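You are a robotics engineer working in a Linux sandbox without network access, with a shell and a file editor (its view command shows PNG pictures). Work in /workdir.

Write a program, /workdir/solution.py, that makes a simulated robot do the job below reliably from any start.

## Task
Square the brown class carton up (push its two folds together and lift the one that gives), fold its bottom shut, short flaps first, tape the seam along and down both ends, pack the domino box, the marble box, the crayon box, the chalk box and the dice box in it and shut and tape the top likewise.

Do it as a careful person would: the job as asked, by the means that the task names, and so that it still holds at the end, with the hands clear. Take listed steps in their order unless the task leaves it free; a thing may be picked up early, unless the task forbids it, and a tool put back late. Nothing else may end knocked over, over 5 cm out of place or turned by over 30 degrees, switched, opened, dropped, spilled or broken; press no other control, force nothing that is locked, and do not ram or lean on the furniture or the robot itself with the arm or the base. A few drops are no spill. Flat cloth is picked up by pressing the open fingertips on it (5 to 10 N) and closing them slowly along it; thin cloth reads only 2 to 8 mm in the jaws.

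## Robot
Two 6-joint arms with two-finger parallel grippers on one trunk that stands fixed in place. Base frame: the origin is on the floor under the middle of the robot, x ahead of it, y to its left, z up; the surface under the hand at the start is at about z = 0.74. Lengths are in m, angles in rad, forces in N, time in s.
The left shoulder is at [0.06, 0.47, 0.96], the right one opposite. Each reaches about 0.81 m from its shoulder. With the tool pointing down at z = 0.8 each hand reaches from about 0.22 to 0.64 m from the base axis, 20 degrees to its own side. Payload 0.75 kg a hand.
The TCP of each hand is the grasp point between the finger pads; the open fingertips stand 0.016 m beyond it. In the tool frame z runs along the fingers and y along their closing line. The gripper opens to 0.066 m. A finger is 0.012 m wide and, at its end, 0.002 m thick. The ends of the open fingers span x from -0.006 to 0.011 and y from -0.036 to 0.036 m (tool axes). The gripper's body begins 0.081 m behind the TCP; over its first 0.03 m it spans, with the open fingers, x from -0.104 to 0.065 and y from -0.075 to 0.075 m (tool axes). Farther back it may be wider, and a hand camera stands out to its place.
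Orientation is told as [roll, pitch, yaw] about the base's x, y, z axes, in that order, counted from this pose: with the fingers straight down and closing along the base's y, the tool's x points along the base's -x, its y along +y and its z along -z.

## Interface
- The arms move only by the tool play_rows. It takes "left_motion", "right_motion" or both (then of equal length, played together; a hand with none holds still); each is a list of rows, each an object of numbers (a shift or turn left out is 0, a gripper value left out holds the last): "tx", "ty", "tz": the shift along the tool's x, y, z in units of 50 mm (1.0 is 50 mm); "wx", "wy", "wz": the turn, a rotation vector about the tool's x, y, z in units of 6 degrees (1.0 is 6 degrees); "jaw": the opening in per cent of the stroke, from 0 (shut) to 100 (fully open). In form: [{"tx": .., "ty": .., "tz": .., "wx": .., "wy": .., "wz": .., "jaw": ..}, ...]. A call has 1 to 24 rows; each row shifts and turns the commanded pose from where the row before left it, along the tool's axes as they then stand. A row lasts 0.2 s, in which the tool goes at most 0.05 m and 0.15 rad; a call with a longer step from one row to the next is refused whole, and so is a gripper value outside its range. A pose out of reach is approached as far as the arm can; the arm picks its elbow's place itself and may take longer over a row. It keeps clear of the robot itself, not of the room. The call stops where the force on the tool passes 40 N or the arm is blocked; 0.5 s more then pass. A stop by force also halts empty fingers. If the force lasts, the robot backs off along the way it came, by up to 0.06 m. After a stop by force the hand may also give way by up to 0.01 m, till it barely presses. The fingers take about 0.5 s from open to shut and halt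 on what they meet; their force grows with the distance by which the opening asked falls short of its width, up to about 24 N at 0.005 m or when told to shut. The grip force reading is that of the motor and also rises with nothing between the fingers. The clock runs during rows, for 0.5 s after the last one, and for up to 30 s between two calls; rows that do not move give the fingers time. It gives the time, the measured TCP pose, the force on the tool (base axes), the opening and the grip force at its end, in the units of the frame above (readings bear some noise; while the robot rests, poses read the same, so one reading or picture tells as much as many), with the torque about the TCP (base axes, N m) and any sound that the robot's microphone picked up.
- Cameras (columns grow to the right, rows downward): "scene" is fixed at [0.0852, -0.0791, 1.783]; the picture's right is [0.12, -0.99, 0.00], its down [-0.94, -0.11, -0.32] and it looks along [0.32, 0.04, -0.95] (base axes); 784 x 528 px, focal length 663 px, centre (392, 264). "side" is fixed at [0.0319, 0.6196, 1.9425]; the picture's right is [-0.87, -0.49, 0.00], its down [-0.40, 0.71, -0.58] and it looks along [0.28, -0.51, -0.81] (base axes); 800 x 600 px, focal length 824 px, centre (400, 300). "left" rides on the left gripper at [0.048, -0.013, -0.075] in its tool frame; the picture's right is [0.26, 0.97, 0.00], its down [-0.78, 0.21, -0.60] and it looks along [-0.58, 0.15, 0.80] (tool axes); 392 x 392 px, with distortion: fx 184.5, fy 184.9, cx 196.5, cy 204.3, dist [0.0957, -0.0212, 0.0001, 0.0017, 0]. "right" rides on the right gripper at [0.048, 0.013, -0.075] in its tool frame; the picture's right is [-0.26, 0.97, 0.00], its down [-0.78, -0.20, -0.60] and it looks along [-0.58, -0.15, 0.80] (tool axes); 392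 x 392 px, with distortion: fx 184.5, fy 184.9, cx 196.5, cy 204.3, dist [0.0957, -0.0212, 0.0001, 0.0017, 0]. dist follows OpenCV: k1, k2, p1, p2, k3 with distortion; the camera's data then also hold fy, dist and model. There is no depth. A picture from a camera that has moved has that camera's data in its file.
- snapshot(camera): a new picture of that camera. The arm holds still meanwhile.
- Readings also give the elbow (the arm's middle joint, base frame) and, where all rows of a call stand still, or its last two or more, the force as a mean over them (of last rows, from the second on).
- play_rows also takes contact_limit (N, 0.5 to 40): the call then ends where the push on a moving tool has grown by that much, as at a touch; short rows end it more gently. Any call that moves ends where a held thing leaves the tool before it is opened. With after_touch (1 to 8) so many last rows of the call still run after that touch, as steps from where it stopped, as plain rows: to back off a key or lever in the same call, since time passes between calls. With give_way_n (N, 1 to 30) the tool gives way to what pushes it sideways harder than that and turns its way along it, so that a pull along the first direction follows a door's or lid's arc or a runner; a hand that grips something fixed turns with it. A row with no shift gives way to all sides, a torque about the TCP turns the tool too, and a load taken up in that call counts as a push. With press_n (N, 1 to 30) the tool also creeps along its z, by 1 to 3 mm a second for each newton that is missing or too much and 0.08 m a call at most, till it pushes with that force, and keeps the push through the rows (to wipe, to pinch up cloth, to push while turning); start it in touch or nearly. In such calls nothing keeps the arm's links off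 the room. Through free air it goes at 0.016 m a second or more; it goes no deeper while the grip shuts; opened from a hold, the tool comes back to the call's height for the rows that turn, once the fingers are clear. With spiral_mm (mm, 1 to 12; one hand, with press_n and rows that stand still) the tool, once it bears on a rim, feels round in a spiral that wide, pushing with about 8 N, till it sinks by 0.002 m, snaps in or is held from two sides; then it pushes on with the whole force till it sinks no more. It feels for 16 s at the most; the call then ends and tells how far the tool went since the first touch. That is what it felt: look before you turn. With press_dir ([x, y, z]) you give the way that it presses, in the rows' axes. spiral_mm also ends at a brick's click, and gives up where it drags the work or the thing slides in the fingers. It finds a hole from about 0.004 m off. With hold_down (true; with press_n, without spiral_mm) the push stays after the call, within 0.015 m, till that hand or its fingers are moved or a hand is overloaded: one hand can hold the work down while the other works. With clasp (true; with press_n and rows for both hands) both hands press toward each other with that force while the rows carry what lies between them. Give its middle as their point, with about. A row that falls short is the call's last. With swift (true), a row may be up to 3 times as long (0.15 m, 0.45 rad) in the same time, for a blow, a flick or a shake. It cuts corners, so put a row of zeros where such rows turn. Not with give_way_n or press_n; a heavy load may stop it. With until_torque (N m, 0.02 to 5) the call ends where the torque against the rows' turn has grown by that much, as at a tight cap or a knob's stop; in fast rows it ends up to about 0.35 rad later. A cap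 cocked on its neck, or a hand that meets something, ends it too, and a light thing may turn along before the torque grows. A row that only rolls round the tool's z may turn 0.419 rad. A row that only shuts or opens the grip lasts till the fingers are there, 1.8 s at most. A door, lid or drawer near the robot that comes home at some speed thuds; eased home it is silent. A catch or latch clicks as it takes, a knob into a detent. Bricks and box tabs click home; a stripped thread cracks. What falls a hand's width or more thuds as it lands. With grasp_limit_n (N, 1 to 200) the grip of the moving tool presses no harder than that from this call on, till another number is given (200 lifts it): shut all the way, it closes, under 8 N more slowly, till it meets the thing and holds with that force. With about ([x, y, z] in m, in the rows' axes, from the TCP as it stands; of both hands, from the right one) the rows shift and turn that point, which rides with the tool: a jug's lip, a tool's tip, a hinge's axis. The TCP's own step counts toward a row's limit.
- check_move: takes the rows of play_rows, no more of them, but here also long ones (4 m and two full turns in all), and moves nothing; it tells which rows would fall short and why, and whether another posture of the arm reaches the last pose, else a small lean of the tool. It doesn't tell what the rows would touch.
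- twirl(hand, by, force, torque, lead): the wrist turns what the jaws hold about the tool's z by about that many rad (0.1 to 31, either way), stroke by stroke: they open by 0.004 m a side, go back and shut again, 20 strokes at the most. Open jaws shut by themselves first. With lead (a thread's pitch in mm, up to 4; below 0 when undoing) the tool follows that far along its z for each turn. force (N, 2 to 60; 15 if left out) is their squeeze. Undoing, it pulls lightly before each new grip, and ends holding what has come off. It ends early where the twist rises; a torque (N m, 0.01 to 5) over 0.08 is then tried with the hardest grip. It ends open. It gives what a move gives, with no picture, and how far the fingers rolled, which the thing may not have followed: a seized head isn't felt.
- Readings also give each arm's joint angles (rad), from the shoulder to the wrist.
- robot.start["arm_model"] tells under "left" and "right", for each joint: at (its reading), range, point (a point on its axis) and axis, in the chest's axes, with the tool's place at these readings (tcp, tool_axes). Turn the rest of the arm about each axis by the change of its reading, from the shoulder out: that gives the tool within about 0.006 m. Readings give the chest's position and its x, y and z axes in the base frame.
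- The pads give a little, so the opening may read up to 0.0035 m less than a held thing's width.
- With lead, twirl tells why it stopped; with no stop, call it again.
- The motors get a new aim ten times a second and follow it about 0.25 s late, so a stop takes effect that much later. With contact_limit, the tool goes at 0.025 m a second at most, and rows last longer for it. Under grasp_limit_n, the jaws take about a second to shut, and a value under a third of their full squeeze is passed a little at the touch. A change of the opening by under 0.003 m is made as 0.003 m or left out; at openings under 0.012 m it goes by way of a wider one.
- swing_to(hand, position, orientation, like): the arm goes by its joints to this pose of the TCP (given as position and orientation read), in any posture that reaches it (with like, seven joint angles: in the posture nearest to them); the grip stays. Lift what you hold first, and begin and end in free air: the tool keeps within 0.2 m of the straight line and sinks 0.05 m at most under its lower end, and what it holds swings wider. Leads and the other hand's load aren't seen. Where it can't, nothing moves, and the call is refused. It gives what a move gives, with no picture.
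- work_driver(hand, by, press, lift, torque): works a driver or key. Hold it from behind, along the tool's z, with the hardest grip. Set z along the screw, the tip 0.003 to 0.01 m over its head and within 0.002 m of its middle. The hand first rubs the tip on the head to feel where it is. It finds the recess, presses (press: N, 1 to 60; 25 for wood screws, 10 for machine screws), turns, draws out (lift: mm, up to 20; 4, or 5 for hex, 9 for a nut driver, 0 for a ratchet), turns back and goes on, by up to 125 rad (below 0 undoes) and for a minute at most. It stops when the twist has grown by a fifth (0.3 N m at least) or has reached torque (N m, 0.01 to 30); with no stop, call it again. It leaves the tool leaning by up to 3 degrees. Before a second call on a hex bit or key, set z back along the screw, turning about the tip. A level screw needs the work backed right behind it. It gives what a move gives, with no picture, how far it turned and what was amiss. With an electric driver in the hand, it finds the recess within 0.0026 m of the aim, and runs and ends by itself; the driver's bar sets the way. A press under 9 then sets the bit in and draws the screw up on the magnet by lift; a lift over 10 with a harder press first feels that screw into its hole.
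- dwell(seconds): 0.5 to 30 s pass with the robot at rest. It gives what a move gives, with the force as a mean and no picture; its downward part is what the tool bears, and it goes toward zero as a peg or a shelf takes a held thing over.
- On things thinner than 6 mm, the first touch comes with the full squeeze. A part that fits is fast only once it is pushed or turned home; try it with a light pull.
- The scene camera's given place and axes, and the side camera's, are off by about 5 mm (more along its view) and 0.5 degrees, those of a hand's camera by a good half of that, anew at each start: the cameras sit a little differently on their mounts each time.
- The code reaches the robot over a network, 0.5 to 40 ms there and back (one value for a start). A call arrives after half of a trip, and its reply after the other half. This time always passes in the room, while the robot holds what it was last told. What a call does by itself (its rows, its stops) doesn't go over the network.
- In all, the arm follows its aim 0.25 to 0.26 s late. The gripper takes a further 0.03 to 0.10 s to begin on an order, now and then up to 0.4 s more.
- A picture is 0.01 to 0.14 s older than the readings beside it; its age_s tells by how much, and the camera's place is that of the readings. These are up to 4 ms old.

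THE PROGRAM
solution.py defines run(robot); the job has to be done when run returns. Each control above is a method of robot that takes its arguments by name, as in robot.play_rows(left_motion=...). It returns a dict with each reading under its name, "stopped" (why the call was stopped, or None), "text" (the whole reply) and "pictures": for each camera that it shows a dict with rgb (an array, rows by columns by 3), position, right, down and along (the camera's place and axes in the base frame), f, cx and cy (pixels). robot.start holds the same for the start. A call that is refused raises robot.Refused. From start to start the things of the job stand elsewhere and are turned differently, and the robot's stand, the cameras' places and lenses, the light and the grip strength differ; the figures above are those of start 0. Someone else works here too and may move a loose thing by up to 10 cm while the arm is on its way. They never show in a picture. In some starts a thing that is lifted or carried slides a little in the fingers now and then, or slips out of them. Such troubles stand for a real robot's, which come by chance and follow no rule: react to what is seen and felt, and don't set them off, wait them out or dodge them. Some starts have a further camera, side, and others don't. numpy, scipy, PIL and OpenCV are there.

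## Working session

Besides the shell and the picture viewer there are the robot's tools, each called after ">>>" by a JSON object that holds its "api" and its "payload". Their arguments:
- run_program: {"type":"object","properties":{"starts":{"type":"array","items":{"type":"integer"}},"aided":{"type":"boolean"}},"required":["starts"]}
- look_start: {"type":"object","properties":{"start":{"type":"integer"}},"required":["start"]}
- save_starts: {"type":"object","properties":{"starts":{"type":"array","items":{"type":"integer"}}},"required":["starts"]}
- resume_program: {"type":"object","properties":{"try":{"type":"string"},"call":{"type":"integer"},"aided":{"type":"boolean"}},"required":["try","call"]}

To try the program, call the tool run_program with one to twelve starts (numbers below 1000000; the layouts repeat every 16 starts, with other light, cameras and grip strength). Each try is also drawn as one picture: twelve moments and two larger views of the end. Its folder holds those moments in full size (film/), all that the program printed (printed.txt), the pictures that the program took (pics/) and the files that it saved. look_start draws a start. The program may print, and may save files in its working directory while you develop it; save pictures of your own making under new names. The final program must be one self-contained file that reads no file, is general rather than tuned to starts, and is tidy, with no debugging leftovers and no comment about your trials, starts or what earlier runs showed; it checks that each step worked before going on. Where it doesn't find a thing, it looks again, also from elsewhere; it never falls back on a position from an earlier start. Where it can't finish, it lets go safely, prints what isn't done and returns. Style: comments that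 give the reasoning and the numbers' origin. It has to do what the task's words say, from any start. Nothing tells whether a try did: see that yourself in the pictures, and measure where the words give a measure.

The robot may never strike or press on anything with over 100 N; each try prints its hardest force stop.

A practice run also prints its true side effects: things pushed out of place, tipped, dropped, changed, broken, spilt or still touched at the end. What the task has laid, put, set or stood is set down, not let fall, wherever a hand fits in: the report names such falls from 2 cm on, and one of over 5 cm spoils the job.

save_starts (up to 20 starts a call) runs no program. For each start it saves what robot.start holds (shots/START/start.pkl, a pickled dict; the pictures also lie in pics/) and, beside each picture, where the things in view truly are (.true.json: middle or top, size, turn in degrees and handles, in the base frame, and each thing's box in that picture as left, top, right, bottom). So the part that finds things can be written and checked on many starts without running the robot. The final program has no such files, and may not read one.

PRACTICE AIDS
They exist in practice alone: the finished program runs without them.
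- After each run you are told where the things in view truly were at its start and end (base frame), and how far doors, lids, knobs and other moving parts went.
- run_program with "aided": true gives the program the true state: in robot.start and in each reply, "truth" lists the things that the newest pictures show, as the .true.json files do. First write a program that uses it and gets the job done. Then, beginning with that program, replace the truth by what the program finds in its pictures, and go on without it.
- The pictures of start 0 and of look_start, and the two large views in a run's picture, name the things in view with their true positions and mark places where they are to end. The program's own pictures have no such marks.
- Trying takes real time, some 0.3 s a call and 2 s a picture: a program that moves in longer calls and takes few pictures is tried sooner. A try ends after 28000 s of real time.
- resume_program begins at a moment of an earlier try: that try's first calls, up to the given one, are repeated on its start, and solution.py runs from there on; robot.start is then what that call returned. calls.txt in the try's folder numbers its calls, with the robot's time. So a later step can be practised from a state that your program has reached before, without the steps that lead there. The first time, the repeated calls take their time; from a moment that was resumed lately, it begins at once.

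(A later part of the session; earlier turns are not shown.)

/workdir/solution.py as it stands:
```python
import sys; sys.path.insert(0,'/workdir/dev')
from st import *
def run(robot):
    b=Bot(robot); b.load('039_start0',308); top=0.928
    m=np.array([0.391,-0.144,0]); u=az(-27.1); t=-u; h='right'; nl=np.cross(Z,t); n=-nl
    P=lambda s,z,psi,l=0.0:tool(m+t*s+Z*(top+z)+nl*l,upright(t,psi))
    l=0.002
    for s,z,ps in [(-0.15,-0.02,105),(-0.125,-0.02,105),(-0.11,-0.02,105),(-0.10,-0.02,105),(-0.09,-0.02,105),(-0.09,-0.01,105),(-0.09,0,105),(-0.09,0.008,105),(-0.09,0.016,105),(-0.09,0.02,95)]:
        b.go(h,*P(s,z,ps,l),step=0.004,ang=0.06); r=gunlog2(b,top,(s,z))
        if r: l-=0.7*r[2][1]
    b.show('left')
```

```bash
cd /workdir; cat dev/bot.py; cat dev/st.py; cat dev/gun.py; cat dev/cam.py; cat dev/pk.py
```

```text
import numpy as np, json, pickle, cv2, os
from kin import *
np.set_printoptions(precision=3,suppress=True,linewidth=170)
H=('left','right')
class Bot:
    def __init__(s,robot):
        s.robot=robot; s.r=robot.start; s.n=0; s.cmd={}; s.truth=robot.start.get('truth'); s.all={}
        for h in H: s.cmd[h]=s.pose(h)
    def pose(s,h): return np.array(s.r[h+'_position']), Rot.from_euler('xyz',s.r[h+'_orientation']).as_matrix()@R0
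    def p(s,h): return np.array(s.r[h+'_position'])
    def q(s,h): return np.array(s.r[h+'_joint angles'])[[0,1,3,4,5,6]]
    def F(s,h): return np.array(s.r.get(h+'_mean force',s.r[h+'_contact_force']))
    def call(s,name,**k):
        r=getattr(s.robot,name)(**k); s.n+=1
        if 'truth' in r: s.truth=r['truth']; s.all.update({t['name']:t for t in s.truth})
        if 'time_s' in r: s.r=r
        for l in r['text'].split('\n'):
            if not l.startswith(('left_','right_','chest','time_s','taken','left joints allow','right joints allow','stops so far')): print('   !!',s.n,l[:260])
        s.save()
        return r
    def save(s):
        os.makedirs('state',exist_ok=True)
        pickle.dump(dict(cmd=s.cmd,n=s.n,r={k:v for k,v in s.r.items() if k!='pictures'},extra=getattr(s,'extra',None),all=s.all),open(f'state/{s.n}.pkl','wb'))
    def load(s,t,n):
        d=pickle.load(open(f'/workdir/runs/{t}/state/{n}.pkl','rb')); s.cmd=d['cmd']; s.n=n; s.extra=d['extra']; s.all=d.get('all',{})
        if 'time_s' not in s.r: s.r=d['r']
    def snap(s,*cams):
        out=[s.call('snapshot',camera=c)['pictures'][c] for c in cams]
        return out[0] if len(out)==1 else out
    def thing(s,name):
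        for t in s.truth or []:
            if t['name'].replace('brown class ','').replace('carton ','')==name: return t
    def angles(s):
        return ' '.join('%s=%g'%(''.join(w[0] for w in t['name'].split()[3:]),t['now']) for t in sorted(s.truth or [],key=lambda t:t['name']) if 'now' in t)
    def play(s,paths,jaw=None,**k):
        "paths: {hand:[(p,R),...]} one pose a row"
        n=max(len(v) for v in paths.values()); r=None
        paths={h:P+[P[-1]]*(n-len(P)) for h,P in paths.items()}; new={h:[] for h in paths}; last=dict(s.cmd)
        for i in range(n):
            k_=max(len(s.line(last[h],P[i],0.048,0.14)) for h,P in paths.items())
            for h,P in paths.items(): new[h]+=s.line(last[h],P[i],n=k_); last[h]=P[i]
        paths=new; n=max(len(v) for v in paths.values())
        for h,P in paths.items():
            q=s.q(h)
            for i,(p,R) in enumerate(P):
                S=ik_all(h,p,R)
                assert S,('out of reach',h,i,p)
                q1=min(S,key=lambda x:np.abs(wrap(x-q)).sum()); q1=q+wrap(q1-q)
                assert margin(q1)>0,('limit',h,i,q1)
                q=q1
        for i0 in range(0,n,24):
            a={}; old=dict(s.cmd)
            for h,P in paths.items():
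                P=P+[P[-1]]*(n-len(P)); rows=[]; p,R=s.cmd[h]
                for p1,R1 in P[i0:i0+24]:
                    t=R.T@(p1-p)/0.05; w=Rot.from_matrix(R.T@R1).as_rotvec()/np.radians(6)
                    rows.append(dict(zip(('tx','ty','tz','wx','wy','wz'),map(float,np.r_[t,w])))); p,R=p1,R1
                if jaw and h in jaw: rows[0]['jaw']=jaw[h]
                a[h+'_motion']=rows; s.cmd[h]=(p,R)
            r=s.call('play_rows',**a,**k)
            for h in paths:
                if h+' hand out of reach' in r['text']: s.cmd[h]=s.pose(h); s.save()
            if r['stopped']:
                for h in (H if 'force on the tool' in r['stopped'] else paths): s.cmd[h]=s.pose(h)
                s.save()
                break
        return r
    def line(s,a,b,step=0.035,ang=0.12,n=None):
        w=Rot.from_matrix(a[1].T@b[1]).as_rotvec()
        n=n or int(max(1,np.ceil(np.linalg.norm(b[0]-a[0])/step),np.ceil(np.linalg.norm(w)/ang)))
        return [(a[0]+(b[0]-a[0])*i/n,a[1]@Rot.from_rotvec(w*i/n).as_matrix()) for i in range(1,n+1)]
    def go(s,h,p=None,R=None,jaw=None,step=0.035,ang=0.12,**k):
        a=s.cmd[h]; b=(a[0] if p is None else np.array(p,float),a[1] if R is None else R)
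        return s.play({h:s.line(a,b,step,ang)},None if jaw is None else {h:jaw},**k)
    def by(s,h,d,**k): return s.go(h,s.cmd[h][0]+np.array(d),**k)
    def jgo(s,h,p,R,jaw=None,near=None,step=0.035,**k):
        q0=ik(h,*s.cmd[h],s.q(h)); q1=ik(h,np.array(p,float),R,q0 if near is None else near)
        assert q1 is not None,('no ik',p)
        for n in range(1,200):
            P=[s.cmd[h]]+[fk(h,q0+(q1-q0)*i/n) for i in range(1,n+1)]
            if np.abs(q1-q0).max()/n<0.2 and all(np.linalg.norm(a[0]-b[0])<step and Rot.from_matrix(a[1].T@b[1]).magnitude()<0.13 for a,b in zip(P,P[1:])): break
        return s.play({h:P[1:]},None if jaw is None else {h:jaw},**k)
    def settle(s,h,p,R,n=2,tol=0.003):
        for i in range(n):
            pm,Rm=s.pose(h); e=np.array(p)-pm; dR=R@Rm.T
            if np.linalg.norm(e)<tol and Rot.from_matrix(dR).magnitude()<0.02: break
            s.go(h,s.cmd[h][0]+e,dR@s.cmd[h][1])
    def sync(s,h): s.cmd[h]=s.pose(h)
    def jaw(s,h,v,**k): return s.play({h:[s.cmd[h]]},{h:v},**k)
    def show(s,h,tag=''):
        p,R=s.pose(h); c=s.cmd[h]
        print(f'#{s.n} t={s.r["time_s"]} {tag} {h[0]} p',p,'err',((p-c[0])*1000).round(1),np.degrees(Rot.from_matrix(R@c[1].T).as_rotvec()).round(1),'F',s.F(h),'T',s.r[h+'_torque'],'w',s.r[h+'_grip_width'],s.r[h+'_finger_force'])
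    def rep(s,tag='',cam='side'):
        s.snap(cam); t=s.thing('back wall'); print(s.n,tag,s.angles(),t and t['centre'])
    def stand(s,cams=('scene','side')):
        "standing carton from truth: middle, u (left->right wall), d (front->back), theta"
        T={}
        if os.environ.get('DRY'):
            u=Rz(np.radians(-35))@X; return np.array([0.39,-0.15,0]),u,np.cross(Z,u),np.pi/2
        for c in cams:
            s.snap(c); T.update({t['name'].replace('brown class carton ',''):t for t in s.truth})
        W={}
        for w in ('front','back','left','right'):
            for e in ('bottom','top'):
                t=T.get(f'{w} {e} flap')
                if t: W[w]=np.array(t['pivot'])*[1,1,0]
        if 'left' in W and 'right' in W: m=(W['left']+W['right'])/2
        else: m=(W['front']+W['back'])/2
        u=W['right']-m if 'right' in W else m-W['left']; d=W['back']-m if 'back' in W else m-W['front']
        s.truth=list(T.values())
        print(s.n,'m',m[:2],'L,W',round(2*np.linalg.norm(u),4),round(2*np.linalg.norm(d),4),'yaw',np.degrees(np.arctan2(u[1],u[0])).round(1),s.angles())
        return m,unit(u),unit(d),np.arccos(unit(u)@unit(d))
    def both(s,l,r,step=0.02,ang=0.1,**k):
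        n=max(len(s.line(s.cmd['left'],l,step,ang)),len(s.line(s.cmd['right'],r,step,ang)))
        return s.play({'left':s.line(s.cmd['left'],l,n=n),'right':s.line(s.cmd['right'],r,n=n)},**k)
from bot import *
from gun import *
D=np.radians
def az(a): return np.array([np.cos(D(a)),np.sin(D(a)),0])
def park(b,h): b.jgo(h,[0.25,-SG[h]*0.5,1.1],R0)
def arc(b,fs,a0,a1,d=6,**k): return b.play({h:[f(a) for a in np.linspace(a0,a1,int(abs(a1-a0)/d)+2)] for h,f in fs.items()},**k)
def prefold(b,hg,out,side,a1=52,h='right'):
    def fp(a,r=0.066):
        e=Z*np.cos(D(a))-out*np.sin(D(a)); return hg+side*0.018+e*r,frame(-e,x=side)
    b.jgo(h,*fp(0,0.13),jaw=100); b.go(h,*fp(0)); b.jaw(h,0); arc(b,{h:fp},0,a1); b.rep('held'); b.show(h)
    b.jaw(h,70); b.go(h,*fp(a1-18,0.12)); b.rep('free')
def pusher(hg,out,lean,flip=1,r=0.058,tilt=0):
    z=-Z*np.cos(D(lean))-out*np.sin(D(lean)); R=frame(z,x=out*flip)
    def f(a):
        e=Z*np.cos(D(a))-out*np.sin(D(a)); nn=out*np.cos(D(a))+Z*np.sin(D(a))
        return hg+e*r+nn*0.007-z*0.016,R
    return f
def push2(hg,out,R,r=0.062,off=0.007):
    def f(a):
        e=Z*np.cos(D(a))-out*np.sin(D(a)); nn=out*np.cos(D(a))+Z*np.sin(D(a))
        return hg+e*r+nn*off-R[:,2]*0.016,R
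    return f
def lean(a,l): return -Z*np.cos(D(l))-a*np.sin(D(l))
from kin import *
LEAN=np.radians(46)
RT=frame(-Z*np.cos(LEAN)+X*np.sin(LEAN),x=X)   # tool in gun frame (u,v,n)
PT=np.array([0.038-0.235,0.034,-0.010])           # TCP from the roller's middle
def tool(roller,G): return roller+G@PT, G@RT
def upright(t,psi):
    psi=np.radians(psi); u=-np.cos(psi)*t-np.sin(psi)*Z; n=np.cross(Z,t); return np.c_[u,np.cross(n,u),n]
def pick(b,h='right',g=None):
    g=g or b.all['blue tape gun']
    hp=np.array(g['handles'][0]); a=np.radians(g['yaw']); G=Rz(a); ro=hp+G@np.array([0.235,-0.034,0])
    p,R=tool(ro,G)
    b.jgo(h,p+Z*0.12,R,jaw=70); b.go(h,p+Z*0.04); b.settle(h,p+Z*0.04,R); b.by(h,-Z*0.041,step=0.015); b.jaw(h,0); b.show(h)
    b.by(h,Z*0.2,step=0.02)
    return ro,G
def roller(b,h='right'):
    p,R=b.pose(h); G=R@RT.T; return p-G@PT,G
G0={'handles':[[0.363,-0.592,0.769]],'yaw':10.0}
def gunlog(b,m,t,top,tag=''):
    "read roller and, from the truth, the true one"
    nl=np.cross(Z,t); A=np.array([t,nl,Z]); o=m+Z*top
    for c in ('side','scene'):
        b.snap(c); g=b.thing('blue tape gun')
        if g and g.get('handles'): break
    r,G=roller(b); s=f"{b.n} {tag} read {(A@(r-o)*1000).round()} F {(A@b.F('right')).round(1)} w {b.r['right_grip_width']}"
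    if g and g.get('handles'):
        hp=A@(np.array(g['handles'][0])-o); e=A@(np.array(g['centre'])-o)-hp
        psi=np.arctan2(-e[2],-e[0])+np.arctan2(0.017,0.0934); sw=np.arcsin(e[1]/0.095)
        uu=np.array([-np.cos(psi)*np.cos(sw),np.sin(sw),-np.sin(psi)*np.cos(sw)]); vv=np.array([-np.sin(psi),0,np.cos(psi)])
        s+=f" true {((hp+0.235*uu-0.034*vv)*1000).round()} psi {np.degrees(psi):.0f} swivel {np.degrees(sw):.0f}"
    print(s)
def truecarton(b):
    "middle, u from the newest truth (needs two opposite pivots or the inside)"
    t=b.thing('inside')
    if t: return np.array(t['top'])*[1,1,0],Rz(np.radians(t['yaw']))@X
def gunlog2(b,top,tag=''):
    for c in ('side','scene'):
        b.snap(c); g=b.thing('blue tape gun'); C=truecarton(b)
        if g and g.get('handles') and C: break
    else: print('unseen'); return None
    m,u=C; t=-u; nl=np.cross(Z,t); A=np.array([t,nl,Z]); o=m+Z*top; r,G=roller(b)
    hp=A@(np.array(g['handles'][0])-o); e=A@(np.array(g['centre'])-o)-hp
    psi=np.arctan2(-e[2],-e[0])+np.arctan2(0.017,0.0934); sw=np.arcsin(e[1]/0.095)
    uu=np.array([-np.cos(psi)*np.cos(sw),np.sin(sw),-np.sin(psi)*np.cos(sw)]); vv=np.array([-np.sin(psi),0,np.cos(psi)]); tr=hp+0.235*uu-0.034*vv
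    print(f"{b.n} {tag} m {m[:2]} {np.degrees(np.arctan2(u[1],u[0])):.0f} read {(A@(r-o)*1000).round()} F {(A@b.F('right')).round(1)} true {(tr*1000).round()} psi {np.degrees(psi):.0f}")
    return m,u,tr
import numpy as np, cv2, json
class Cam:
    def __init__(s,d):
        s.p=np.array(d['position'],float); A=np.array([d['right'],d['down'],d['along']],float); u,_,v=np.linalg.svd(A); s.R=u@v
        s.K=np.array([[d['f'],0,d['cx']],[0,d.get('fy',d['f']),d['cy']],[0,0,1.]]); s.D=np.array(d.get('dist',[0]*5),float); s.rgb=d.get('rgb')
    def px(s,P):
        P=np.asarray(P,float); c=(P.reshape(-1,3)-s.p)@s.R.T
        return cv2.projectPoints(c,np.zeros(3),np.zeros(3),s.K,s.D)[0].reshape(P.shape[:-1]+(2,))
    def ray(s,uv):
        uv=np.asarray(uv,float); n=cv2.undistortPoints(uv.reshape(-1,1,2),s.K,s.D).reshape(-1,2)
        return (np.c_[n,np.ones(len(n))]@s.R).reshape(uv.shape[:-1]+(3,))
    def at(s,uv,z):
        d=s.ray(uv); return s.p+d*((z-s.p[2])/d[...,2])[...,None]
def load(f):
    d=json.load(open(f[:-4]+'.json')); d['rgb']=cv2.imread(f)[:,:,::-1]; return Cam(d)
import sys,glob,cv2,numpy as np,os
# pk.py run cols size name[:x0,y0,x1,y1] ... : picks pictures (index from the end if negative: side-1) into v/m.png
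run=sorted(glob.glob('/workdir/runs/'+sys.argv[1]+'*'))[-1]; cols=int(sys.argv[2]); S=int(sys.argv[3]); ims=[]
import re
for a in sys.argv[4:]:
    nm,*c=a.split(':'); cam,i=re.match(r'([a-z]+)(-?\d+)',nm).groups()
    fs=[f for f in sorted(glob.glob(run+f'/pics/*_{cam}.png'),key=lambda f:int(os.path.basename(f).split('_')[0])) if not os.path.basename(f).startswith('000')]
    f=fs[int(i)]; im=cv2.imread(f)
    if c: x0,y0,x1,y1=map(int,c[0].split(',')); im=im[y0:y1,x0:x1]
    k=S/max(im.shape[:2]); im=cv2.resize(im,None,fx=k,fy=k,interpolation=cv2.INTER_CUBIC if k>1 else cv2.INTER_AREA)
    im=(255*(im/255.)**float(os.environ.get('GAM',0.8))).astype(np.uint8); cv2.putText(im,os.path.basename(f)[:-4],(3,14),0,0.5,(0,255,255),1); ims.append(im)
h=max(i.shape[0] for i in ims); w=max(i.shape[1] for i in ims)
out=np.zeros((h*((len(ims)+cols-1)//cols),w*cols,3),np.uint8)
for k,i in enumerate(ims): out[k//cols*h:k//cols*h+i.shape[0],k%cols*w:k%cols*w+i.shape[1]]=i
cv2.imwrite('/workdir/v/m.png',out)
```

```bash
cd /workdir/runs; ls | tr '\n' ' '; for r in 005* 006* 011* 013* 014*; do echo "=== $r"; cat $r/solution.py; done
```

```text
002_start2 003_start2 004_start0 005_start0 006_start0 007_start0 008_start0 009_start0 010_start0 011_start0 012_start0 013_start0 014_start0 015_start0 016_start0 017_start0 018_start0 019_start0 020_start0 021_start0 022_start0 023_start0 024_start0 025_start0 026_start0 027_start0 028_start0 029_start0 030_start0 031_start0 032_start0 033_start0 034_start0 035_start0 036_start0 037_start0 038_start0 039_start0 040_start0 041_start0 042_start0 043_start0 044_start0 045_start0 046_start0 047_start0 048_start0 049_start0 050_start0 051_start0 052_start0 053_start0 === 005_start0
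import sys; sys.path.insert(0,'/workdir/dev')
from bot import *
def run(robot):
    b=Bot(robot)
    t=b.thing('inside'); yaw=np.radians(t['yaw']); u=np.array([np.cos(yaw),np.sin(yaw),0]); a=np.cross(Z,u)
    c=np.array(t['top'])+0.044*a; c[2]=0.74
    b.extra=dict(c=c,u=u,a=a)
    tl=np.radians(10); tr=np.radians(15)
    RL=frame(-Z*np.cos(tl)+u*np.sin(tl),x=-u); RR=frame(-Z*np.cos(tr)-u*np.sin(tr),x=u)
    pl=c-0.14*u-RL[:,2]*0.016; pr=c+0.31*u-RR[:,2]*0.016
    b.jgo('right',pr+Z*0.1,RR); b.jgo('left',pl+Z*0.1,RL)
    b.go('right',pr-Z*0.002); b.go('left',pl-Z*0.005)
    b.show('left'); b.show('right')
    for i in range(4):
        b.play({h:[(b.cmd[h][0]-SG[h]*u*0.005,b.cmd[h][1])] for h in H})
        b.show('left'); b.show('right')
    b.snap('side'); print(b.angles())
    for i in range(8):
        b.by('right',-u*0.004+Z*0.004)
        b.show('left'); b.show('right'); b.snap('side'); print(b.angles())
=== 006_start0
import sys; sys.path.insert(0,'/workdir/dev')
from bot import *
def run(robot):
    b=Bot(robot); b.load('005_start0',25); c,u,a=[b.extra[k] for k in 'cua']
    c=c+0.005*u
    RR=b.cmd['right'][1]
    def tip(th,r=0.16): return c+(0.12+r*np.cos(th))*u+r*np.sin(th)*Z+0.008*u
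    def rep():
        b.show('left'); b.show('right'); b.snap('side'); print(b.angles())
    for th in (20,30,40):
        b.go('right',tip(np.radians(th))-0.016*RR[:,2]-0.015*u,step=0.01); rep()
    tl=np.radians(55); RL=frame(-Z*np.cos(tl)+u*np.sin(tl),x=-u)
    b.go('left',c-0.125*u+Z*0.012-RL[:,2]*0.016,RL); rep()
    for th in (55,70,85,95):
        b.go('right',tip(np.radians(th),0.15)-0.016*RR[:,2],step=0.01); rep()
=== 011_start0
import sys; sys.path.insert(0,'/workdir/dev')
from bot import *
def run(robot):
    b=Bot(robot); b.load('009_start0',70); b.sync('left')
    b.by('left',Y*0.25+Z*0.03)
    f=np.array([0.329,-0.148,0.943]); u=unit([0.208,-0.978,0]); a=np.cross(Z,u); h='right'
    R=frame(a,y=-Z)
    b.go(h,[0.35,-0.35,1.1])
    
    b.jgo(h,f-0.085*a+Z*0.13,R); b.go(h,f-0.085*a); b.show(h); b.snap('right'); 
    b.go(h,f+0.02*a,step=0.02); b.snap('right'); b.rep()
    b.jaw(h,0); b.show(h); b.rep()
    b.by(h,Z*0.03,step=0.01); b.rep()
    p0=b.cmd[h][0]; p1=np.array([0.47,-0.17,0.99])
    for k in (1,2,3,4):
        t=k/4; Rk=rot(u,-t*np.pi/2)@R
        b.go(h,p0+(p1-p0)*t+Z*0.07*np.sin(t*np.pi),Rk,step=0.02,ang=0.08); b.rep(); b.show(h)
    b.by(h,-Z*0.046,step=0.008); b.show(h); b.rep()
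    b.jaw(h,100); b.rep()
    b.by(h,Z*0.12); b.rep('', 'scene')
=== 013_start0
import sys; sys.path.insert(0,'/workdir/dev')
from bot import *
def run(robot):
    b=Bot(robot); b.load('011_start0',97); h='right'
    b.by(h,-Z*0.115); b.jaw(h,0); b.by(h,Z*0.025)
    R=Rz(np.radians(65))@b.cmd[h][1]
    b.go(h,[0.39,-0.02,b.cmd[h][0][2]],R,step=0.02); b.by(h,-Z*0.027,step=0.01); b.jaw(h,100); b.by(h,Z*0.03); b.go(h,b.cmd[h][0]+Z*0.07-Y*0.01,Rx(0.45)@R)
    b.go(h,[0.35,-0.4,1.1],R0)
    m,u,d,th=b.stand(); n=np.cross(Z,u)
    def poses(th):
        d=u*np.cos(th)+n*np.sin(th)
        return m-0.087*d-0.085*u+Z*0.985, m+0.087*d+0.08*u+Z*0.985
    # the front wall is the one near the robot
    RL=frame(-Z*0.87+u*0.5,x=-u); RR=frame(-Z*0.97-u*0.25,x=u)
    pl,pr=poses(th)
    b.jgo('left',pl+Z*0.08,RL); b.jgo('right',pr+Z*0.08,RR)
    b.both((pl,RL),(pr,RR)); b.rep(); b.play({k:[b.cmd[k]] for k in H},{'left':0,'right':0}); b.show('left'); b.show('right')
    b.extra=dict(m=m,u=u,n=n,RL=RL,RR=RR)
    for t in (90,110,130,145,155,140,120,100,90):
        pl,pr=poses(np.radians(t)); b.both((pl,RL),(pr,RR),step=0.01); b.rep(t)
        if t in (90,155): b.show('left'); b.show('right')
    b.play({k:[b.cmd[k]] for k in H},{'left':100,'right':100})
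    b.both((pl+Z*0.1,RL),(pr+Z*0.1,RR)); b.stand()
=== 014_start0
import sys; sys.path.insert(0,'/workdir/dev')
from bot import *
def run(robot):
    b=Bot(robot); b.load('013_start0',122); m,u,n,RL,RR=[b.extra[k] for k in ('m','u','n','RL','RR')]
    def poses(th):
        d=u*np.cos(th)+n*np.sin(th)
        return m-0.087*d-0.085*u+Z*0.985, m+0.087*d+0.08*u+Z*0.985
    b.call('dwell',seconds=30)
    for t in (120,100):
        pl,pr=poses(np.radians(t)); b.both((pl,RL),(pr,RR),step=0.01)
    b.jaw('right',100); b.rep()
    b.by('right',Z*0.08); b.by('left',Z*0.02); b.rep(); b.call('dwell',seconds=10); b.rep()
    b.by('left',-Z*0.02)
    m,u,d,th=b.stand(); n=np.cross(Z,u)
    b.extra=dict(m=m,u=u,d=d)
    # right short flap folded outward by a pinch
    hg=m+0.1215*u+Z*0.926; out=unit(np.cross(d,Z)); 
    def fp(a):
        e=Z*np.cos(a)-out*np.sin(a); return hg+e*0.06,frame(-e,x=-d)
    p,R=fp(0); b.jgo('right',p+Z*0.08,R); b.go('right',p); b.jaw('right',0)
    for a in (-20,-40):
        b.go('right',*fp(np.radians(a)),step=0.01); b.rep(a); b.show('right')
    b.jaw('right',100); b.rep(); b.by('right',-b.cmd['right'][1][:,2]*0.06); b.rep()
```

View /workdir/start0/pics/000_scene.png

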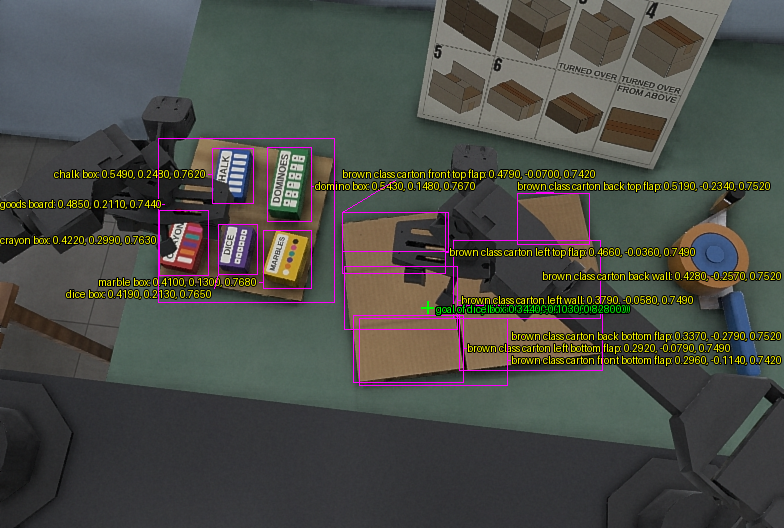

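```bash
cd /workdir/runs; for r in 007* 008* 009* 029* 030* 031* 032* 033* 034* 035* 036* 037* 038*; do echo "=== $r"; tail -n +3 $r/solution.py; done
```

```text
=== 007_start0
def run(robot):
    b=Bot(robot); b.load('006_start0',41); c,u,a=[b.extra[k] for k in 'cua']
    RR=b.cmd['right'][1]
    def tip(th,r=0.15): th=np.radians(th); return c+(0.12+r*np.cos(th))*u+r*np.sin(th)*Z+0.012*u-0.016*RR[:,2]
    def rep():
        b.snap('side'); print(b.n,b.angles(),b.thing('back wall')['centre'],b.F('right'))
    for th in (85,75,65,55):
        b.go('right',tip(th),step=0.01); rep()
    b.call('dwell',seconds=10); rep()
    b.by('left',-u*0.0+Z*0.0)
    for th in (90,100,110,90,70):
        b.go('right',tip(th),step=0.01); rep()
    b.call('dwell',seconds=10); rep()
=== 008_start0
def run(robot):
    b=Bot(robot); b.load('007_start0',49); c,u,a=[b.extra[k] for k in 'cua']
    RR=b.cmd['right'][1]
    def tip(th,r=0.15): th=np.radians(th); return c+(0.12+r*np.cos(th))*u+r*np.sin(th)*Z+0.012*u-0.016*RR[:,2]
    def rep():
        b.snap('side'); print(b.n,b.angles(),b.thing('back wall')['centre'],b.F('right'))
    for th in (45,35,25,15):
        b.go('right',tip(th,0.165),step=0.01); rep()
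    b.go('right',tip(15,0.21),step=0.01); rep()
    b.by('left',Z*0.15); b.by('right',Z*0.15+0.03*u)
    b.call('dwell',seconds=10); rep()
=== 009_start0
def run(robot):
    b=Bot(robot); b.load('006_start0',41); c,u,a=[b.extra[k] for k in 'cua']
    b.by('left',-u*0.05+Z*0.05); b.by('left',Z*0.2)
    tl=np.radians(20); RL=frame(-Z*np.cos(tl)+u*np.sin(tl),x=-u)
    b.rep()
    p=c-0.06*u+Z*0.178-RL[:,2]*0.016
    b.go('left',p+Z*0.03,RL); b.go('left',p,step=0.005); b.rep(); b.show('left')
    b.by('right',u*0.1+Z*0.1)
    for th in (105,120,135,150,135,120,105,95,90):
        t=np.radians(th)
        b.go('left',p+Z*0.169*(np.sin(t)-1)+u*0.169*np.cos(t)*0.6,step=0.008); b.rep(th); b.show('left')
    b.by('left',Z*0.06,step=0.005); b.rep()
    b.call('dwell',seconds=10); b.rep()
=== 029_start0
def run(robot):
    b=Bot(robot); b.load('014_start0',135); h='right'
    b.jaw('left',100); b.by('left',-b.cmd['left'][1][:,2]*0.09); park(b,'left')
    u=az(-88.1); m=np.array([0.378,-0.153,0]); n=np.cross(u,Z); p=m+n*0.087+Z*0.99; R=frame(-Z,x=u)
    b.jgo(h,p+Z*0.08,R); b.go(h,p); b.jaw(h,0); b.by(h,Z*0.015)
    u=az(-35); m=np.array([0.39,-0.15,0]); n=np.cross(u,Z); p=m+n*0.087+Z*0.99; R=frame(-Z,x=u)
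    b.go(h,p+Z*0.015,R,step=0.01,ang=0.06); b.go(h,p-Z*0.003); b.jaw(h,100); b.by(h,Z*0.08); park(b,h)
    m,u,d,th=b.stand(); print([(t['name'][19:],t['pivot'][2]) for t in b.truth if 'pivot' in t])
    prefold(b,m-0.1215*u+Z*0.924,np.cross(Z,d),-d)
    b.by(h,Z*0.05); park(b,h); m,u,d,th=b.stand()
    prefold(b,m+0.1215*u+Z*0.924,np.cross(d,Z),-d)
    b.by(h,Z*0.05); park(b,h); m,u,d,th=b.stand()
=== 030_start0
def run(robot):
    b=Bot(robot); b.load('029_start0',173)
    m,u,d,th=b.stand()
    f={'left':pusher(m-0.1215*u+Z*0.923,np.cross(Z,d),40),'right':pusher(m+0.1215*u+Z*0.923,np.cross(d,Z),5,-1)}
    for h in H: p,R=f[h](0); b.jgo(h,p+Z*0.05,R,jaw=50)
    b.both(f['left'](0),f['right'](0))
    def sh(t): b.rep(t); b.show('left'); b.show('right')
    arc(b,f,0,30); sh(30); arc(b,f,30,60); sh(60); arc(b,f,60,90); sh(90); arc(b,f,90,125); sh(125)
    arc(b,f,125,50); b.rep('back'); b.call('dwell',seconds=20); b.rep()
=== 031_start0
def run(robot):
    b=Bot(robot); b.load('030_start0',187)
    m=np.array([0.383,-0.131,0]); u=az(-36); d=np.cross(Z,u)
    f={'left':pusher(m-0.1215*u+Z*0.923,np.cross(Z,d),40),'right':pusher(m+0.1215*u+Z*0.923,np.cross(d,Z),5,-1)}
    def sh(t): b.rep(t); b.show('left'); b.show('right')
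    for T in (1,2,4):
        b.both(f['left'](135),f['right'](135)); sh('in')
        for i in range(T): b.call('dwell',seconds=30)
        b.rep('held'); arc(b,f,135,55); b.rep('back'); b.call('dwell',seconds=10); b.rep(); arc(b,f,55,135)
=== 032_start0
def run(robot):
    b=Bot(robot); b.load('031_start0',217)
    b.both((b.cmd['left'][0]+Z*0.09,b.cmd['left'][1]),(b.cmd['right'][0]+Z*0.09,b.cmd['right'][1]))
    park(b,'left'); park(b,'right')
    m,u,d,th=b.stand()
    if os.environ.get('DRY'): m=np.array([0.382,-0.13,0])
    n=np.cross(Z,u)
    f={'left':push2(m+0.087*d-0.05*u+Z*0.927,n,frame(lean(unit(-u+0.4*n),32),x=-u)),'right':push2(m-0.087*d+0.05*u+Z*0.927,-n,frame(lean(-n,15),x=-n))}
    def sh(t): b.rep(t); b.show('left'); b.show('right')
    for h in H:
        p,R=f[h](-15); b.jgo(h,p+Z*0.06,R,jaw=0); b.go(h,p); b.settle(h,p,R)
    a0=-15
    for a in (10,20,30,45,65,90):
        arc(b,f,a0,a); sh(a); a0=a
    b.snap('scene')
=== 033_start0
def run(robot):
    b=Bot(robot); b.load('032_start0',223)
    m=np.array([0.382,-0.131,0]); u=az(-35.6); d=az(-35.6+87.8); n=np.cross(Z,u)
    def sh(t): b.rep(t); b.show('left'); b.show('right')
    R=frame(-Z-u*np.tan(D(22))+n*np.tan(D(15)),x=-n); yF=R[:,1]*np.sign(R[:,1]@-u)
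    def span(z): return m-0.052*u-0.003*n+Z*z-yF*0.035-R[:,2]*0.016
    h='right'
    b.jgo(h,span(1.05),R,jaw=100); b.go(h,span(0.965)); b.settle(h,span(0.965),R); sh('above')
    for i in range(4): b.by(h,-Z*0.012); b.rep(i); 
    sh('span'); b.snap('scene','right')
    f={'left':push2(m+0.087*d-0.06*u+Z*0.927,n,frame(lean(unit(-u+0.4*n),32),x=-u))}
    h='left'; p,Rl=f[h](-15); b.jgo(h,p+Z*0.06,Rl,jaw=0); b.go(h,p); b.settle(h,p,Rl)
    a0=-15
    for a in (15,30,50,70):
        arc(b,f,a0,a); sh(a); a0=a
    b.snap('scene')
=== 034_start0
def run(robot):
    b=Bot(robot); b.load('033_start0',237)
    m=np.array([0.382,-0.133,0]); u=az(-35.6); d=az(-35.6+87.8); n=np.cross(Z,u); top=0.927
    def sh(t): b.rep(t); b.show('left'); b.show('right')
    RS=b.cmd['right'][1]
    def fp(a,back=0,g=D(45)):
        e=Z*np.cos(D(a))-n*np.sin(D(a)); z=-e*np.cos(g)+u*np.sin(g)
        return m+0.087*d-0.095*u+Z*top+e*0.066-z*back,frame(z,x=-u)
    h='left'; b.jgo(h,*fp(0,0.07),jaw=100); b.go(h,*fp(0)); b.settle(h,*fp(0)); off=b.cmd[h][0]-fp(0)[0]; b.jaw(h,0); sh('pinch')
    arc(b,{h:lambda a:(fp(a)[0]+off,fp(a)[1])},0,55); sh('55')
    h='right'; b.by(h,-RS[:,2]*0.12); sh('out')
    tip=m+0.02*u+0.036*n
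    b.go(h,tip+Z*1.02-RS[:,2]*0.016,jaw=0); b.go(h,tip+Z*0.965-RS[:,2]*0.016); sh('on M')
    b.jaw('left',60); b.go('left',*fp(50,0.07)); sh('left off')
    b.go(h,tip+Z*0.92-RS[:,2]*0.016,step=0.01); sh('flat')
    b.snap('scene')
    def fn(a):
        k=np.clip(1-a/85,0,1); R=rot(u,-D(25)*k)@frame(lean(-u,38),x=-u)
        yN=R[:,1]*np.sign(R[:,1]@-n); e=Z*np.cos(D(a))+n*np.sin(D(a)); nn=-n*np.cos(D(a))+Z*np.sin(D(a))
        return m-0.087*d-0.06*u+Z*top+e*0.058+nn*0.004-yN*0.033-R[:,2]*0.016,R
    f={'left':fn}; print(fn(0)[1][:,2],n)
    h='left'; p,Rl=f[h](-15); b.by(h,Z*0.05); b.jgo(h,p+Z*0.05,Rl,jaw=100); b.go(h,p); b.settle(h,p,Rl)
    a0=-15
    for a in (20,50,75,97):
        arc(b,f,a0,a); sh(a); a0=a
    b.snap('scene')
=== 035_start0
def run(robot):
    b=Bot(robot); b.load('034_start0',246); top=0.927
    def sh(t): b.rep(t); b.show('left'); b.show('right')
    h='left'; b.jaw(h,70); b.by(h,-b.cmd[h][1][:,2]*0.07+Z*0.03); b.by(h,Z*0.06); park(b,'left'); park(b,'right')
    m,u,d,th=b.stand(); n=np.cross(Z,u)
    RL=frame(-Z-n*np.tan(D(30))+u*np.tan(D(32)),x=-u); RR=frame(-Z+n*np.tan(D(25)),x=-u)
    fl=push2(m+0.087*d-0.03*u+Z*top,n,RL,0.062,0.004); fr=push2(m-0.087*d-0.03*u+Z*top,-n,RR,0.062,0.004)
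    f={'left':lambda a:fl(max(a,10+(a+15)*0.8)),'right':fr}
    for h in H:
        p,R=f[h](-15); b.jgo(h,p+Z*0.06,R,jaw=0); b.go(h,p); b.settle(h,p,R)
    a0=-15
    for a in (10,30,50,70,100):
        arc(b,f,a0,a); sh(a); a0=a
    b.call('dwell',seconds=30); sh('held')
    b.by('left',Z*0.08); b.rep('left up')
    b.extra=(m,u,d); b.snap('scene')
=== 036_start0
def run(robot):
    b=Bot(robot); b.load('034_start0',246); top=0.927
    m=np.array([0.382,-0.133,0]); u=az(-35.6); d=az(-35.6+87.8); n=np.cross(Z,u)
    def sh(t): b.rep(t); b.show('left'); b.show('right')
    def fp(a,back=0,g=D(45)):
        e=Z*np.cos(D(a))-n*np.sin(D(a)); z=-e*np.cos(g)+u*np.sin(g)
        return m+0.087*d-0.095*u+Z*top+e*0.066-z*back,frame(z,x=-u)
    off=b.cmd['left'][0]-fp(55)[0]
    arc(b,{'left':lambda a:(fp(a)[0]+off,fp(a)[1])},55,62); sh('62')
    m2=m+n*((b.p('left')-fp(58)[0])@n); print(m2)
    h='right'; R=frame(-Z-u*np.tan(D(20)),x=-n); tip=m2+0.015*u+(0.087-0.054)*n-R[:,2]*0.016
    b.go(h,tip+Z*1.01,R,jaw=0); b.go(h,tip+Z*0.98); b.settle(h,tip+Z*0.98,R); b.by(h,-Z*0.035,step=0.01); sh('on M')
    b.jaw('left',60); sh('open'); b.by('left',-b.cmd['left'][1][:,2]*0.07+Z*0.01); sh('left off')
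    b.by(h,-Z*0.026,step=0.01); sh('flat')
    m,u,d,th=b.stand(); n=np.cross(Z,u)
    def fn(a):
        k=np.clip(1-a/85,0,1); R=rot(u,-D(25)*k)@frame(lean(-u,38),x=-u)
        yN=R[:,1]*np.sign(R[:,1]@-n); e=Z*np.cos(D(a))+n*np.sin(D(a)); nn=-n*np.cos(D(a))+Z*np.sin(D(a))
        return m-0.087*d-0.065*u+Z*top+e*0.056+nn*0.004-yN*0.033-R[:,2]*0.016,R
    f={'left':fn}
    h='left'; p,Rl=f[h](-15); b.by(h,Z*0.06); b.jgo(h,p+Z*0.05,Rl,jaw=100); b.go(h,p); b.settle(h,p,Rl)
    a0=-15
    for a in (20,50,75,100):
        arc(b,f,a0,a); sh(a); a0=a
    b.snap('scene')
=== 037_start0
def run(robot):
    b=Bot(robot); b.load('036_start0',262); top=0.927
    def sh(t): b.rep(t); b.show('left'); b.show('right')
    b.by('right',-Z*0.022,step=0.01); sh('press')
    m,u,d,th=b.stand(); n=np.cross(Z,u); b.extra=(m,u,d)
    def fn(a):
        k=np.clip(1-a/85,0,1); R=rot(u,-D(25)*k)@frame(lean(-u,38),x=-u)
        yN=R[:,1]*np.sign(R[:,1]@-n); e=Z*np.cos(D(a))+n*np.sin(D(a)); nn=-n*np.cos(D(a))+Z*np.sin(D(a))
        return m-0.087*d-0.055*u+Z*top+e*0.058+nn*0.004-yN*0.033-R[:,2]*0.016,R
    f={'left':fn}
    h='left'; p,Rl=f[h](-15); b.by(h,Z*0.06); b.jgo(h,p+Z*0.05,Rl,jaw=100); b.go(h,p); b.settle(h,p,Rl)
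    a0=-15
    for a in (20,50,75,100):
        arc(b,f,a0,a); sh(a); a0=a
    b.snap('scene')
=== 038_start0
def run(robot):
    b=Bot(robot); b.load('037_start0',279); top=0.925
    def sh(t): b.rep(t); b.show('left'); b.show('right')
    m,u,d,th=b.stand(); n=np.cross(Z,u)
    h='left'; R=frame(lean(-u,40),x=-u); p=m-0.075*u+Z*(top+0.003)-R[:,2]*0.016
    for i in range(4):
        e=p-b.p(h); dR=R@b.pose(h)[1].T
        b.go(h,b.cmd[h][0]+e*0.8,dR@b.cmd[h][1],step=0.01); b.rep(i); b.show(h)
    b.by('right',Z*0.1); sh('right off')
    m,u,d,th=b.stand(); b.extra=(m,u,d)
    pick(b); b.snap('scene','side','right')
```

```bash
cd /workdir/runs; for r in 043* 044* 045* 047* 053*; do echo "=== $r"; tail -n +3 $r/solution.py; done; cat 053*/printed.txt | cut -c1-200 | head -70
```

```text
=== 043_start0
def run(robot):
    b=Bot(robot); b.load('039_start0',329); top=0.928
    m=np.array([0.390,-0.145,0]); u=az(-27.1); t=-u; h='right'; nl=np.cross(Z,t); n=-nl
    def sh(tag): gunlog(b,m,t,top,tag)
    P=lambda s,z,psi:tool(m+t*s+Z*(top+z)+nl*0.012,upright(t,psi))
    b.go(h,*P(-0.115,0.035,70),step=0.01); sh('tilted')
    b.go(h,*P(-0.105,0.016,65),step=0.005); sh('on')
    for s in (-0.085,-0.065,-0.045,-0.025):
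        b.go(h,*P(s,0.016,65),step=0.005); sh(s)
    b.sync('left'); b.by('left',Z*0.05+t*0.04); sh('left up')
    a=unit(n+0.6*t); R=frame(lean(a,48),x=a); p=m+0.063*n+0.02*t+Z*top-R[:,2]*0.016
    b.go('left',p+n*0.05+t*0.08+Z*0.06,R,jaw=30); b.go('left',p+Z*0.02); b.settle('left',p+Z*0.02,R); b.by('left',-Z*0.04); sh('left side')
    for s in (0.01,0.04,0.07,0.1,0.125):
        b.go(h,*P(s,0.016,62),step=0.005); sh(s)
    b.snap('scene')
=== 044_start0
def run(robot):
    b=Bot(robot); b.load('043_start0',360); top=0.928
    m,u,d,th=b.stand(); t=-u; h='right'; nl=np.cross(Z,t); n=-nl
    def sh(tag): gunlog(b,m,t,top,tag)
    P=lambda s,z,psi,l=0.0:tool(m+t*s+Z*(top+z)+nl*l,upright(t,psi))
    sh('start')
    for s in (0.07,0.02,0.05,0.08,0.105,0.13):
        b.go(h,*P(s,0.016,60),step=0.005); sh(s)
    for s,z,ps in ((0.14,0.012,40),(0.138,0.0,20),(0.125,-0.005,10),(0.12,-0.025,10),(0.12,-0.045,10),(0.12,-0.065,10)):
        b.go(h,*P(s,z,ps),step=0.005,ang=0.06); sh(z)
    b.snap('scene')
=== 045_start0
def run(robot):
    b=Bot(robot); b.load('044_start0',375); top=0.928
    m=np.array([0.39,-0.145,0]); u=az(-28.7); t=-u; h='right'; nl=np.cross(Z,t); n=-nl
    def sh(tag): gunlog(b,m,t,top,tag)
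    P=lambda s,z,psi,l=0.002:tool(m+t*s+Z*(top+z)+nl*l,upright(t,psi))
    for s,z,ps in ((0.152,0.018,50),(0.15,0.015,10),(0.14,0.005,0),(0.125,0.0,0),(0.125,-0.02,0),(0.125,-0.04,0),(0.125,-0.055,0)):
        b.go(h,*P(s,z,ps),step=0.005,ang=0.06); sh(z)
    b.snap('scene')
    for ps in (15,30,45,60,70):
        b.go(h,*P(0.125,-0.055,ps),step=0.005,ang=0.06); sh(ps)
    b.go(h,*P(0.16,-0.055,70),step=0.005); sh('off')
    b.go(h,*P(0.19,0.02,70),step=0.005); sh('off'); b.snap('scene')
=== 047_start0
def run(robot):
    b=Bot(robot); b.load('046_start0',414); top=0.928
    m=np.array([0.416,-0.155,0]); u=az(-24.4); t=-u; h='right'; nl=np.cross(Z,t); n=-nl
    def sh(tag): gunlog(b,m,t,top,tag)
    P=lambda s,z,psi,l=0.0:tool(m+t*s+Z*(top+z)+nl*l,upright(t,psi))
    l=0
    for s,z,ps in [(-0.145,-0.055,80),(-0.145,-0.055,80),(-0.145,-0.055,80),(-0.125,-0.055,80)]+[(-0.125,z,80) for z in (-0.04,-0.03,-0.02,-0.01,0,0.01)]+[(-0.12,0.016,70),(-0.105,0.016,65)]:
        b.go(h,*P(s,z,ps,l),step=0.005,ang=0.06); sh(z); l-=0.8*(roller(b)[0]-m)@nl
    b.go(h,*P(-0.1,0.12,65))
    g=G0; hp=np.array(g['handles'][0]); G=Rz(D(g['yaw'])); ro=hp+G@np.array([0.235,-0.034,0]); p,R=tool(ro,G)
    b.jgo(h,p+Z*0.25,R); b.go(h,p+Z*0.04); b.settle(h,p+Z*0.03,R); b.by(h,-Z*0.033,step=0.008); b.show(h); b.jaw(h,70); b.by(h,Z*0.12)
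    b.by('left',Z*0.1); park(b,'left'); park(b,h); b.extra=b.stand(); print(b.all['blue tape gun'])
=== 053_start0
def run(robot):
    b=Bot(robot); b.load('039_start0',308); top=0.928
    m=np.array([0.391,-0.144,0]); u=az(-27.1); t=-u; h='right'; nl=np.cross(Z,t); n=-nl
    P=lambda s,z,psi,l=0.0:tool(m+t*s+Z*(top+z)+nl*l,upright(t,psi))
    l=0.002
    for s,z,ps in [(-0.15,-0.02,105),(-0.125,-0.02,105),(-0.11,-0.02,105),(-0.10,-0.02,105),(-0.09,-0.02,105),(-0.09,-0.01,105),(-0.09,0,105),(-0.09,0.008,105),(-0.09,0.016,105),(-0.09,0.02,95)]:
        b.go(h,*P(s,z,ps,l),step=0.004,ang=0.06); r=gunlog2(b,top,(s,z))
        if r: l-=0.7*r[2][1]
    b.show('left')
310 (-0.15, -0.02) m [ 0.389 -0.142] -27 read [-151.    7.  -33.] F [ 4.4  3.7 -6.4] true [-150.   -4.  -36.] psi 105
312 (-0.125, -0.02) m [ 0.388 -0.142] -27 read [-138.   14.  -46.] F [-6.9 -4.7 -2.5] true [-139.    4.  -50.] psi 105
314 (-0.11, -0.02) m [ 0.388 -0.142] -27 read [-133.   15.  -45.] F [-9.5 -3.2 -2.8] true [-140.    4.  -52.] psi 102
316 (-0.1, -0.02) m [ 0.388 -0.142] -27 read [-126.   13.  -46.] F [-8.9 -3.5 -3.1] true [-140.    1.  -55.] psi 100
318 (-0.09, -0.02) m [ 0.388 -0.142] -27 read [-119.   12.  -46.] F [-9.3 -3.2 -1.8] true [-139.    2.  -58.] psi 98
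   !! 319 heard: rip
320 (-0.09, -0.01) m [ 0.388 -0.142] -27 read [-119.   13.  -38.] F [-3.7  1.5 -6.9] true [-139.    1.  -51.] psi 97
   !! 321 heard: rip
322 (-0.09, 0) m [ 0.388 -0.142] -27 read [-120.   12.  -27.] F [-3.5  1.9 -6.9] true [-139.    1.  -39.] psi 97
324 (-0.09, 0.008) m [ 0.388 -0.142] -27 read [-120.   12.  -17.] F [-3.1  1.9 -5.4] true [-139.   -2.  -29.] psi 97
326 (-0.09, 0.016) m [ 0.388 -0.142] -27 read [-120.   12.   -9.] F [-3.   1.2 -7. ] true [-140.    0.  -21.] psi 97
   !! 327 heard: rip
328 (-0.09, 0.02) m [ 0.388 -0.142] -27 read [-118.   11.   -4.] F [-8.2 -3.3 -2.8] true [-140.   -0.  -13.] psi 88
#328 t=609.3  l p [ 0.32  -0.103  0.943] err [-1.9 -5.6 29.2] [-2.2 -2.2 -0.7] F [-2.4  1.2 12.4] T [0.12, -0.06, 0.02] w 0.0655 0.0
```

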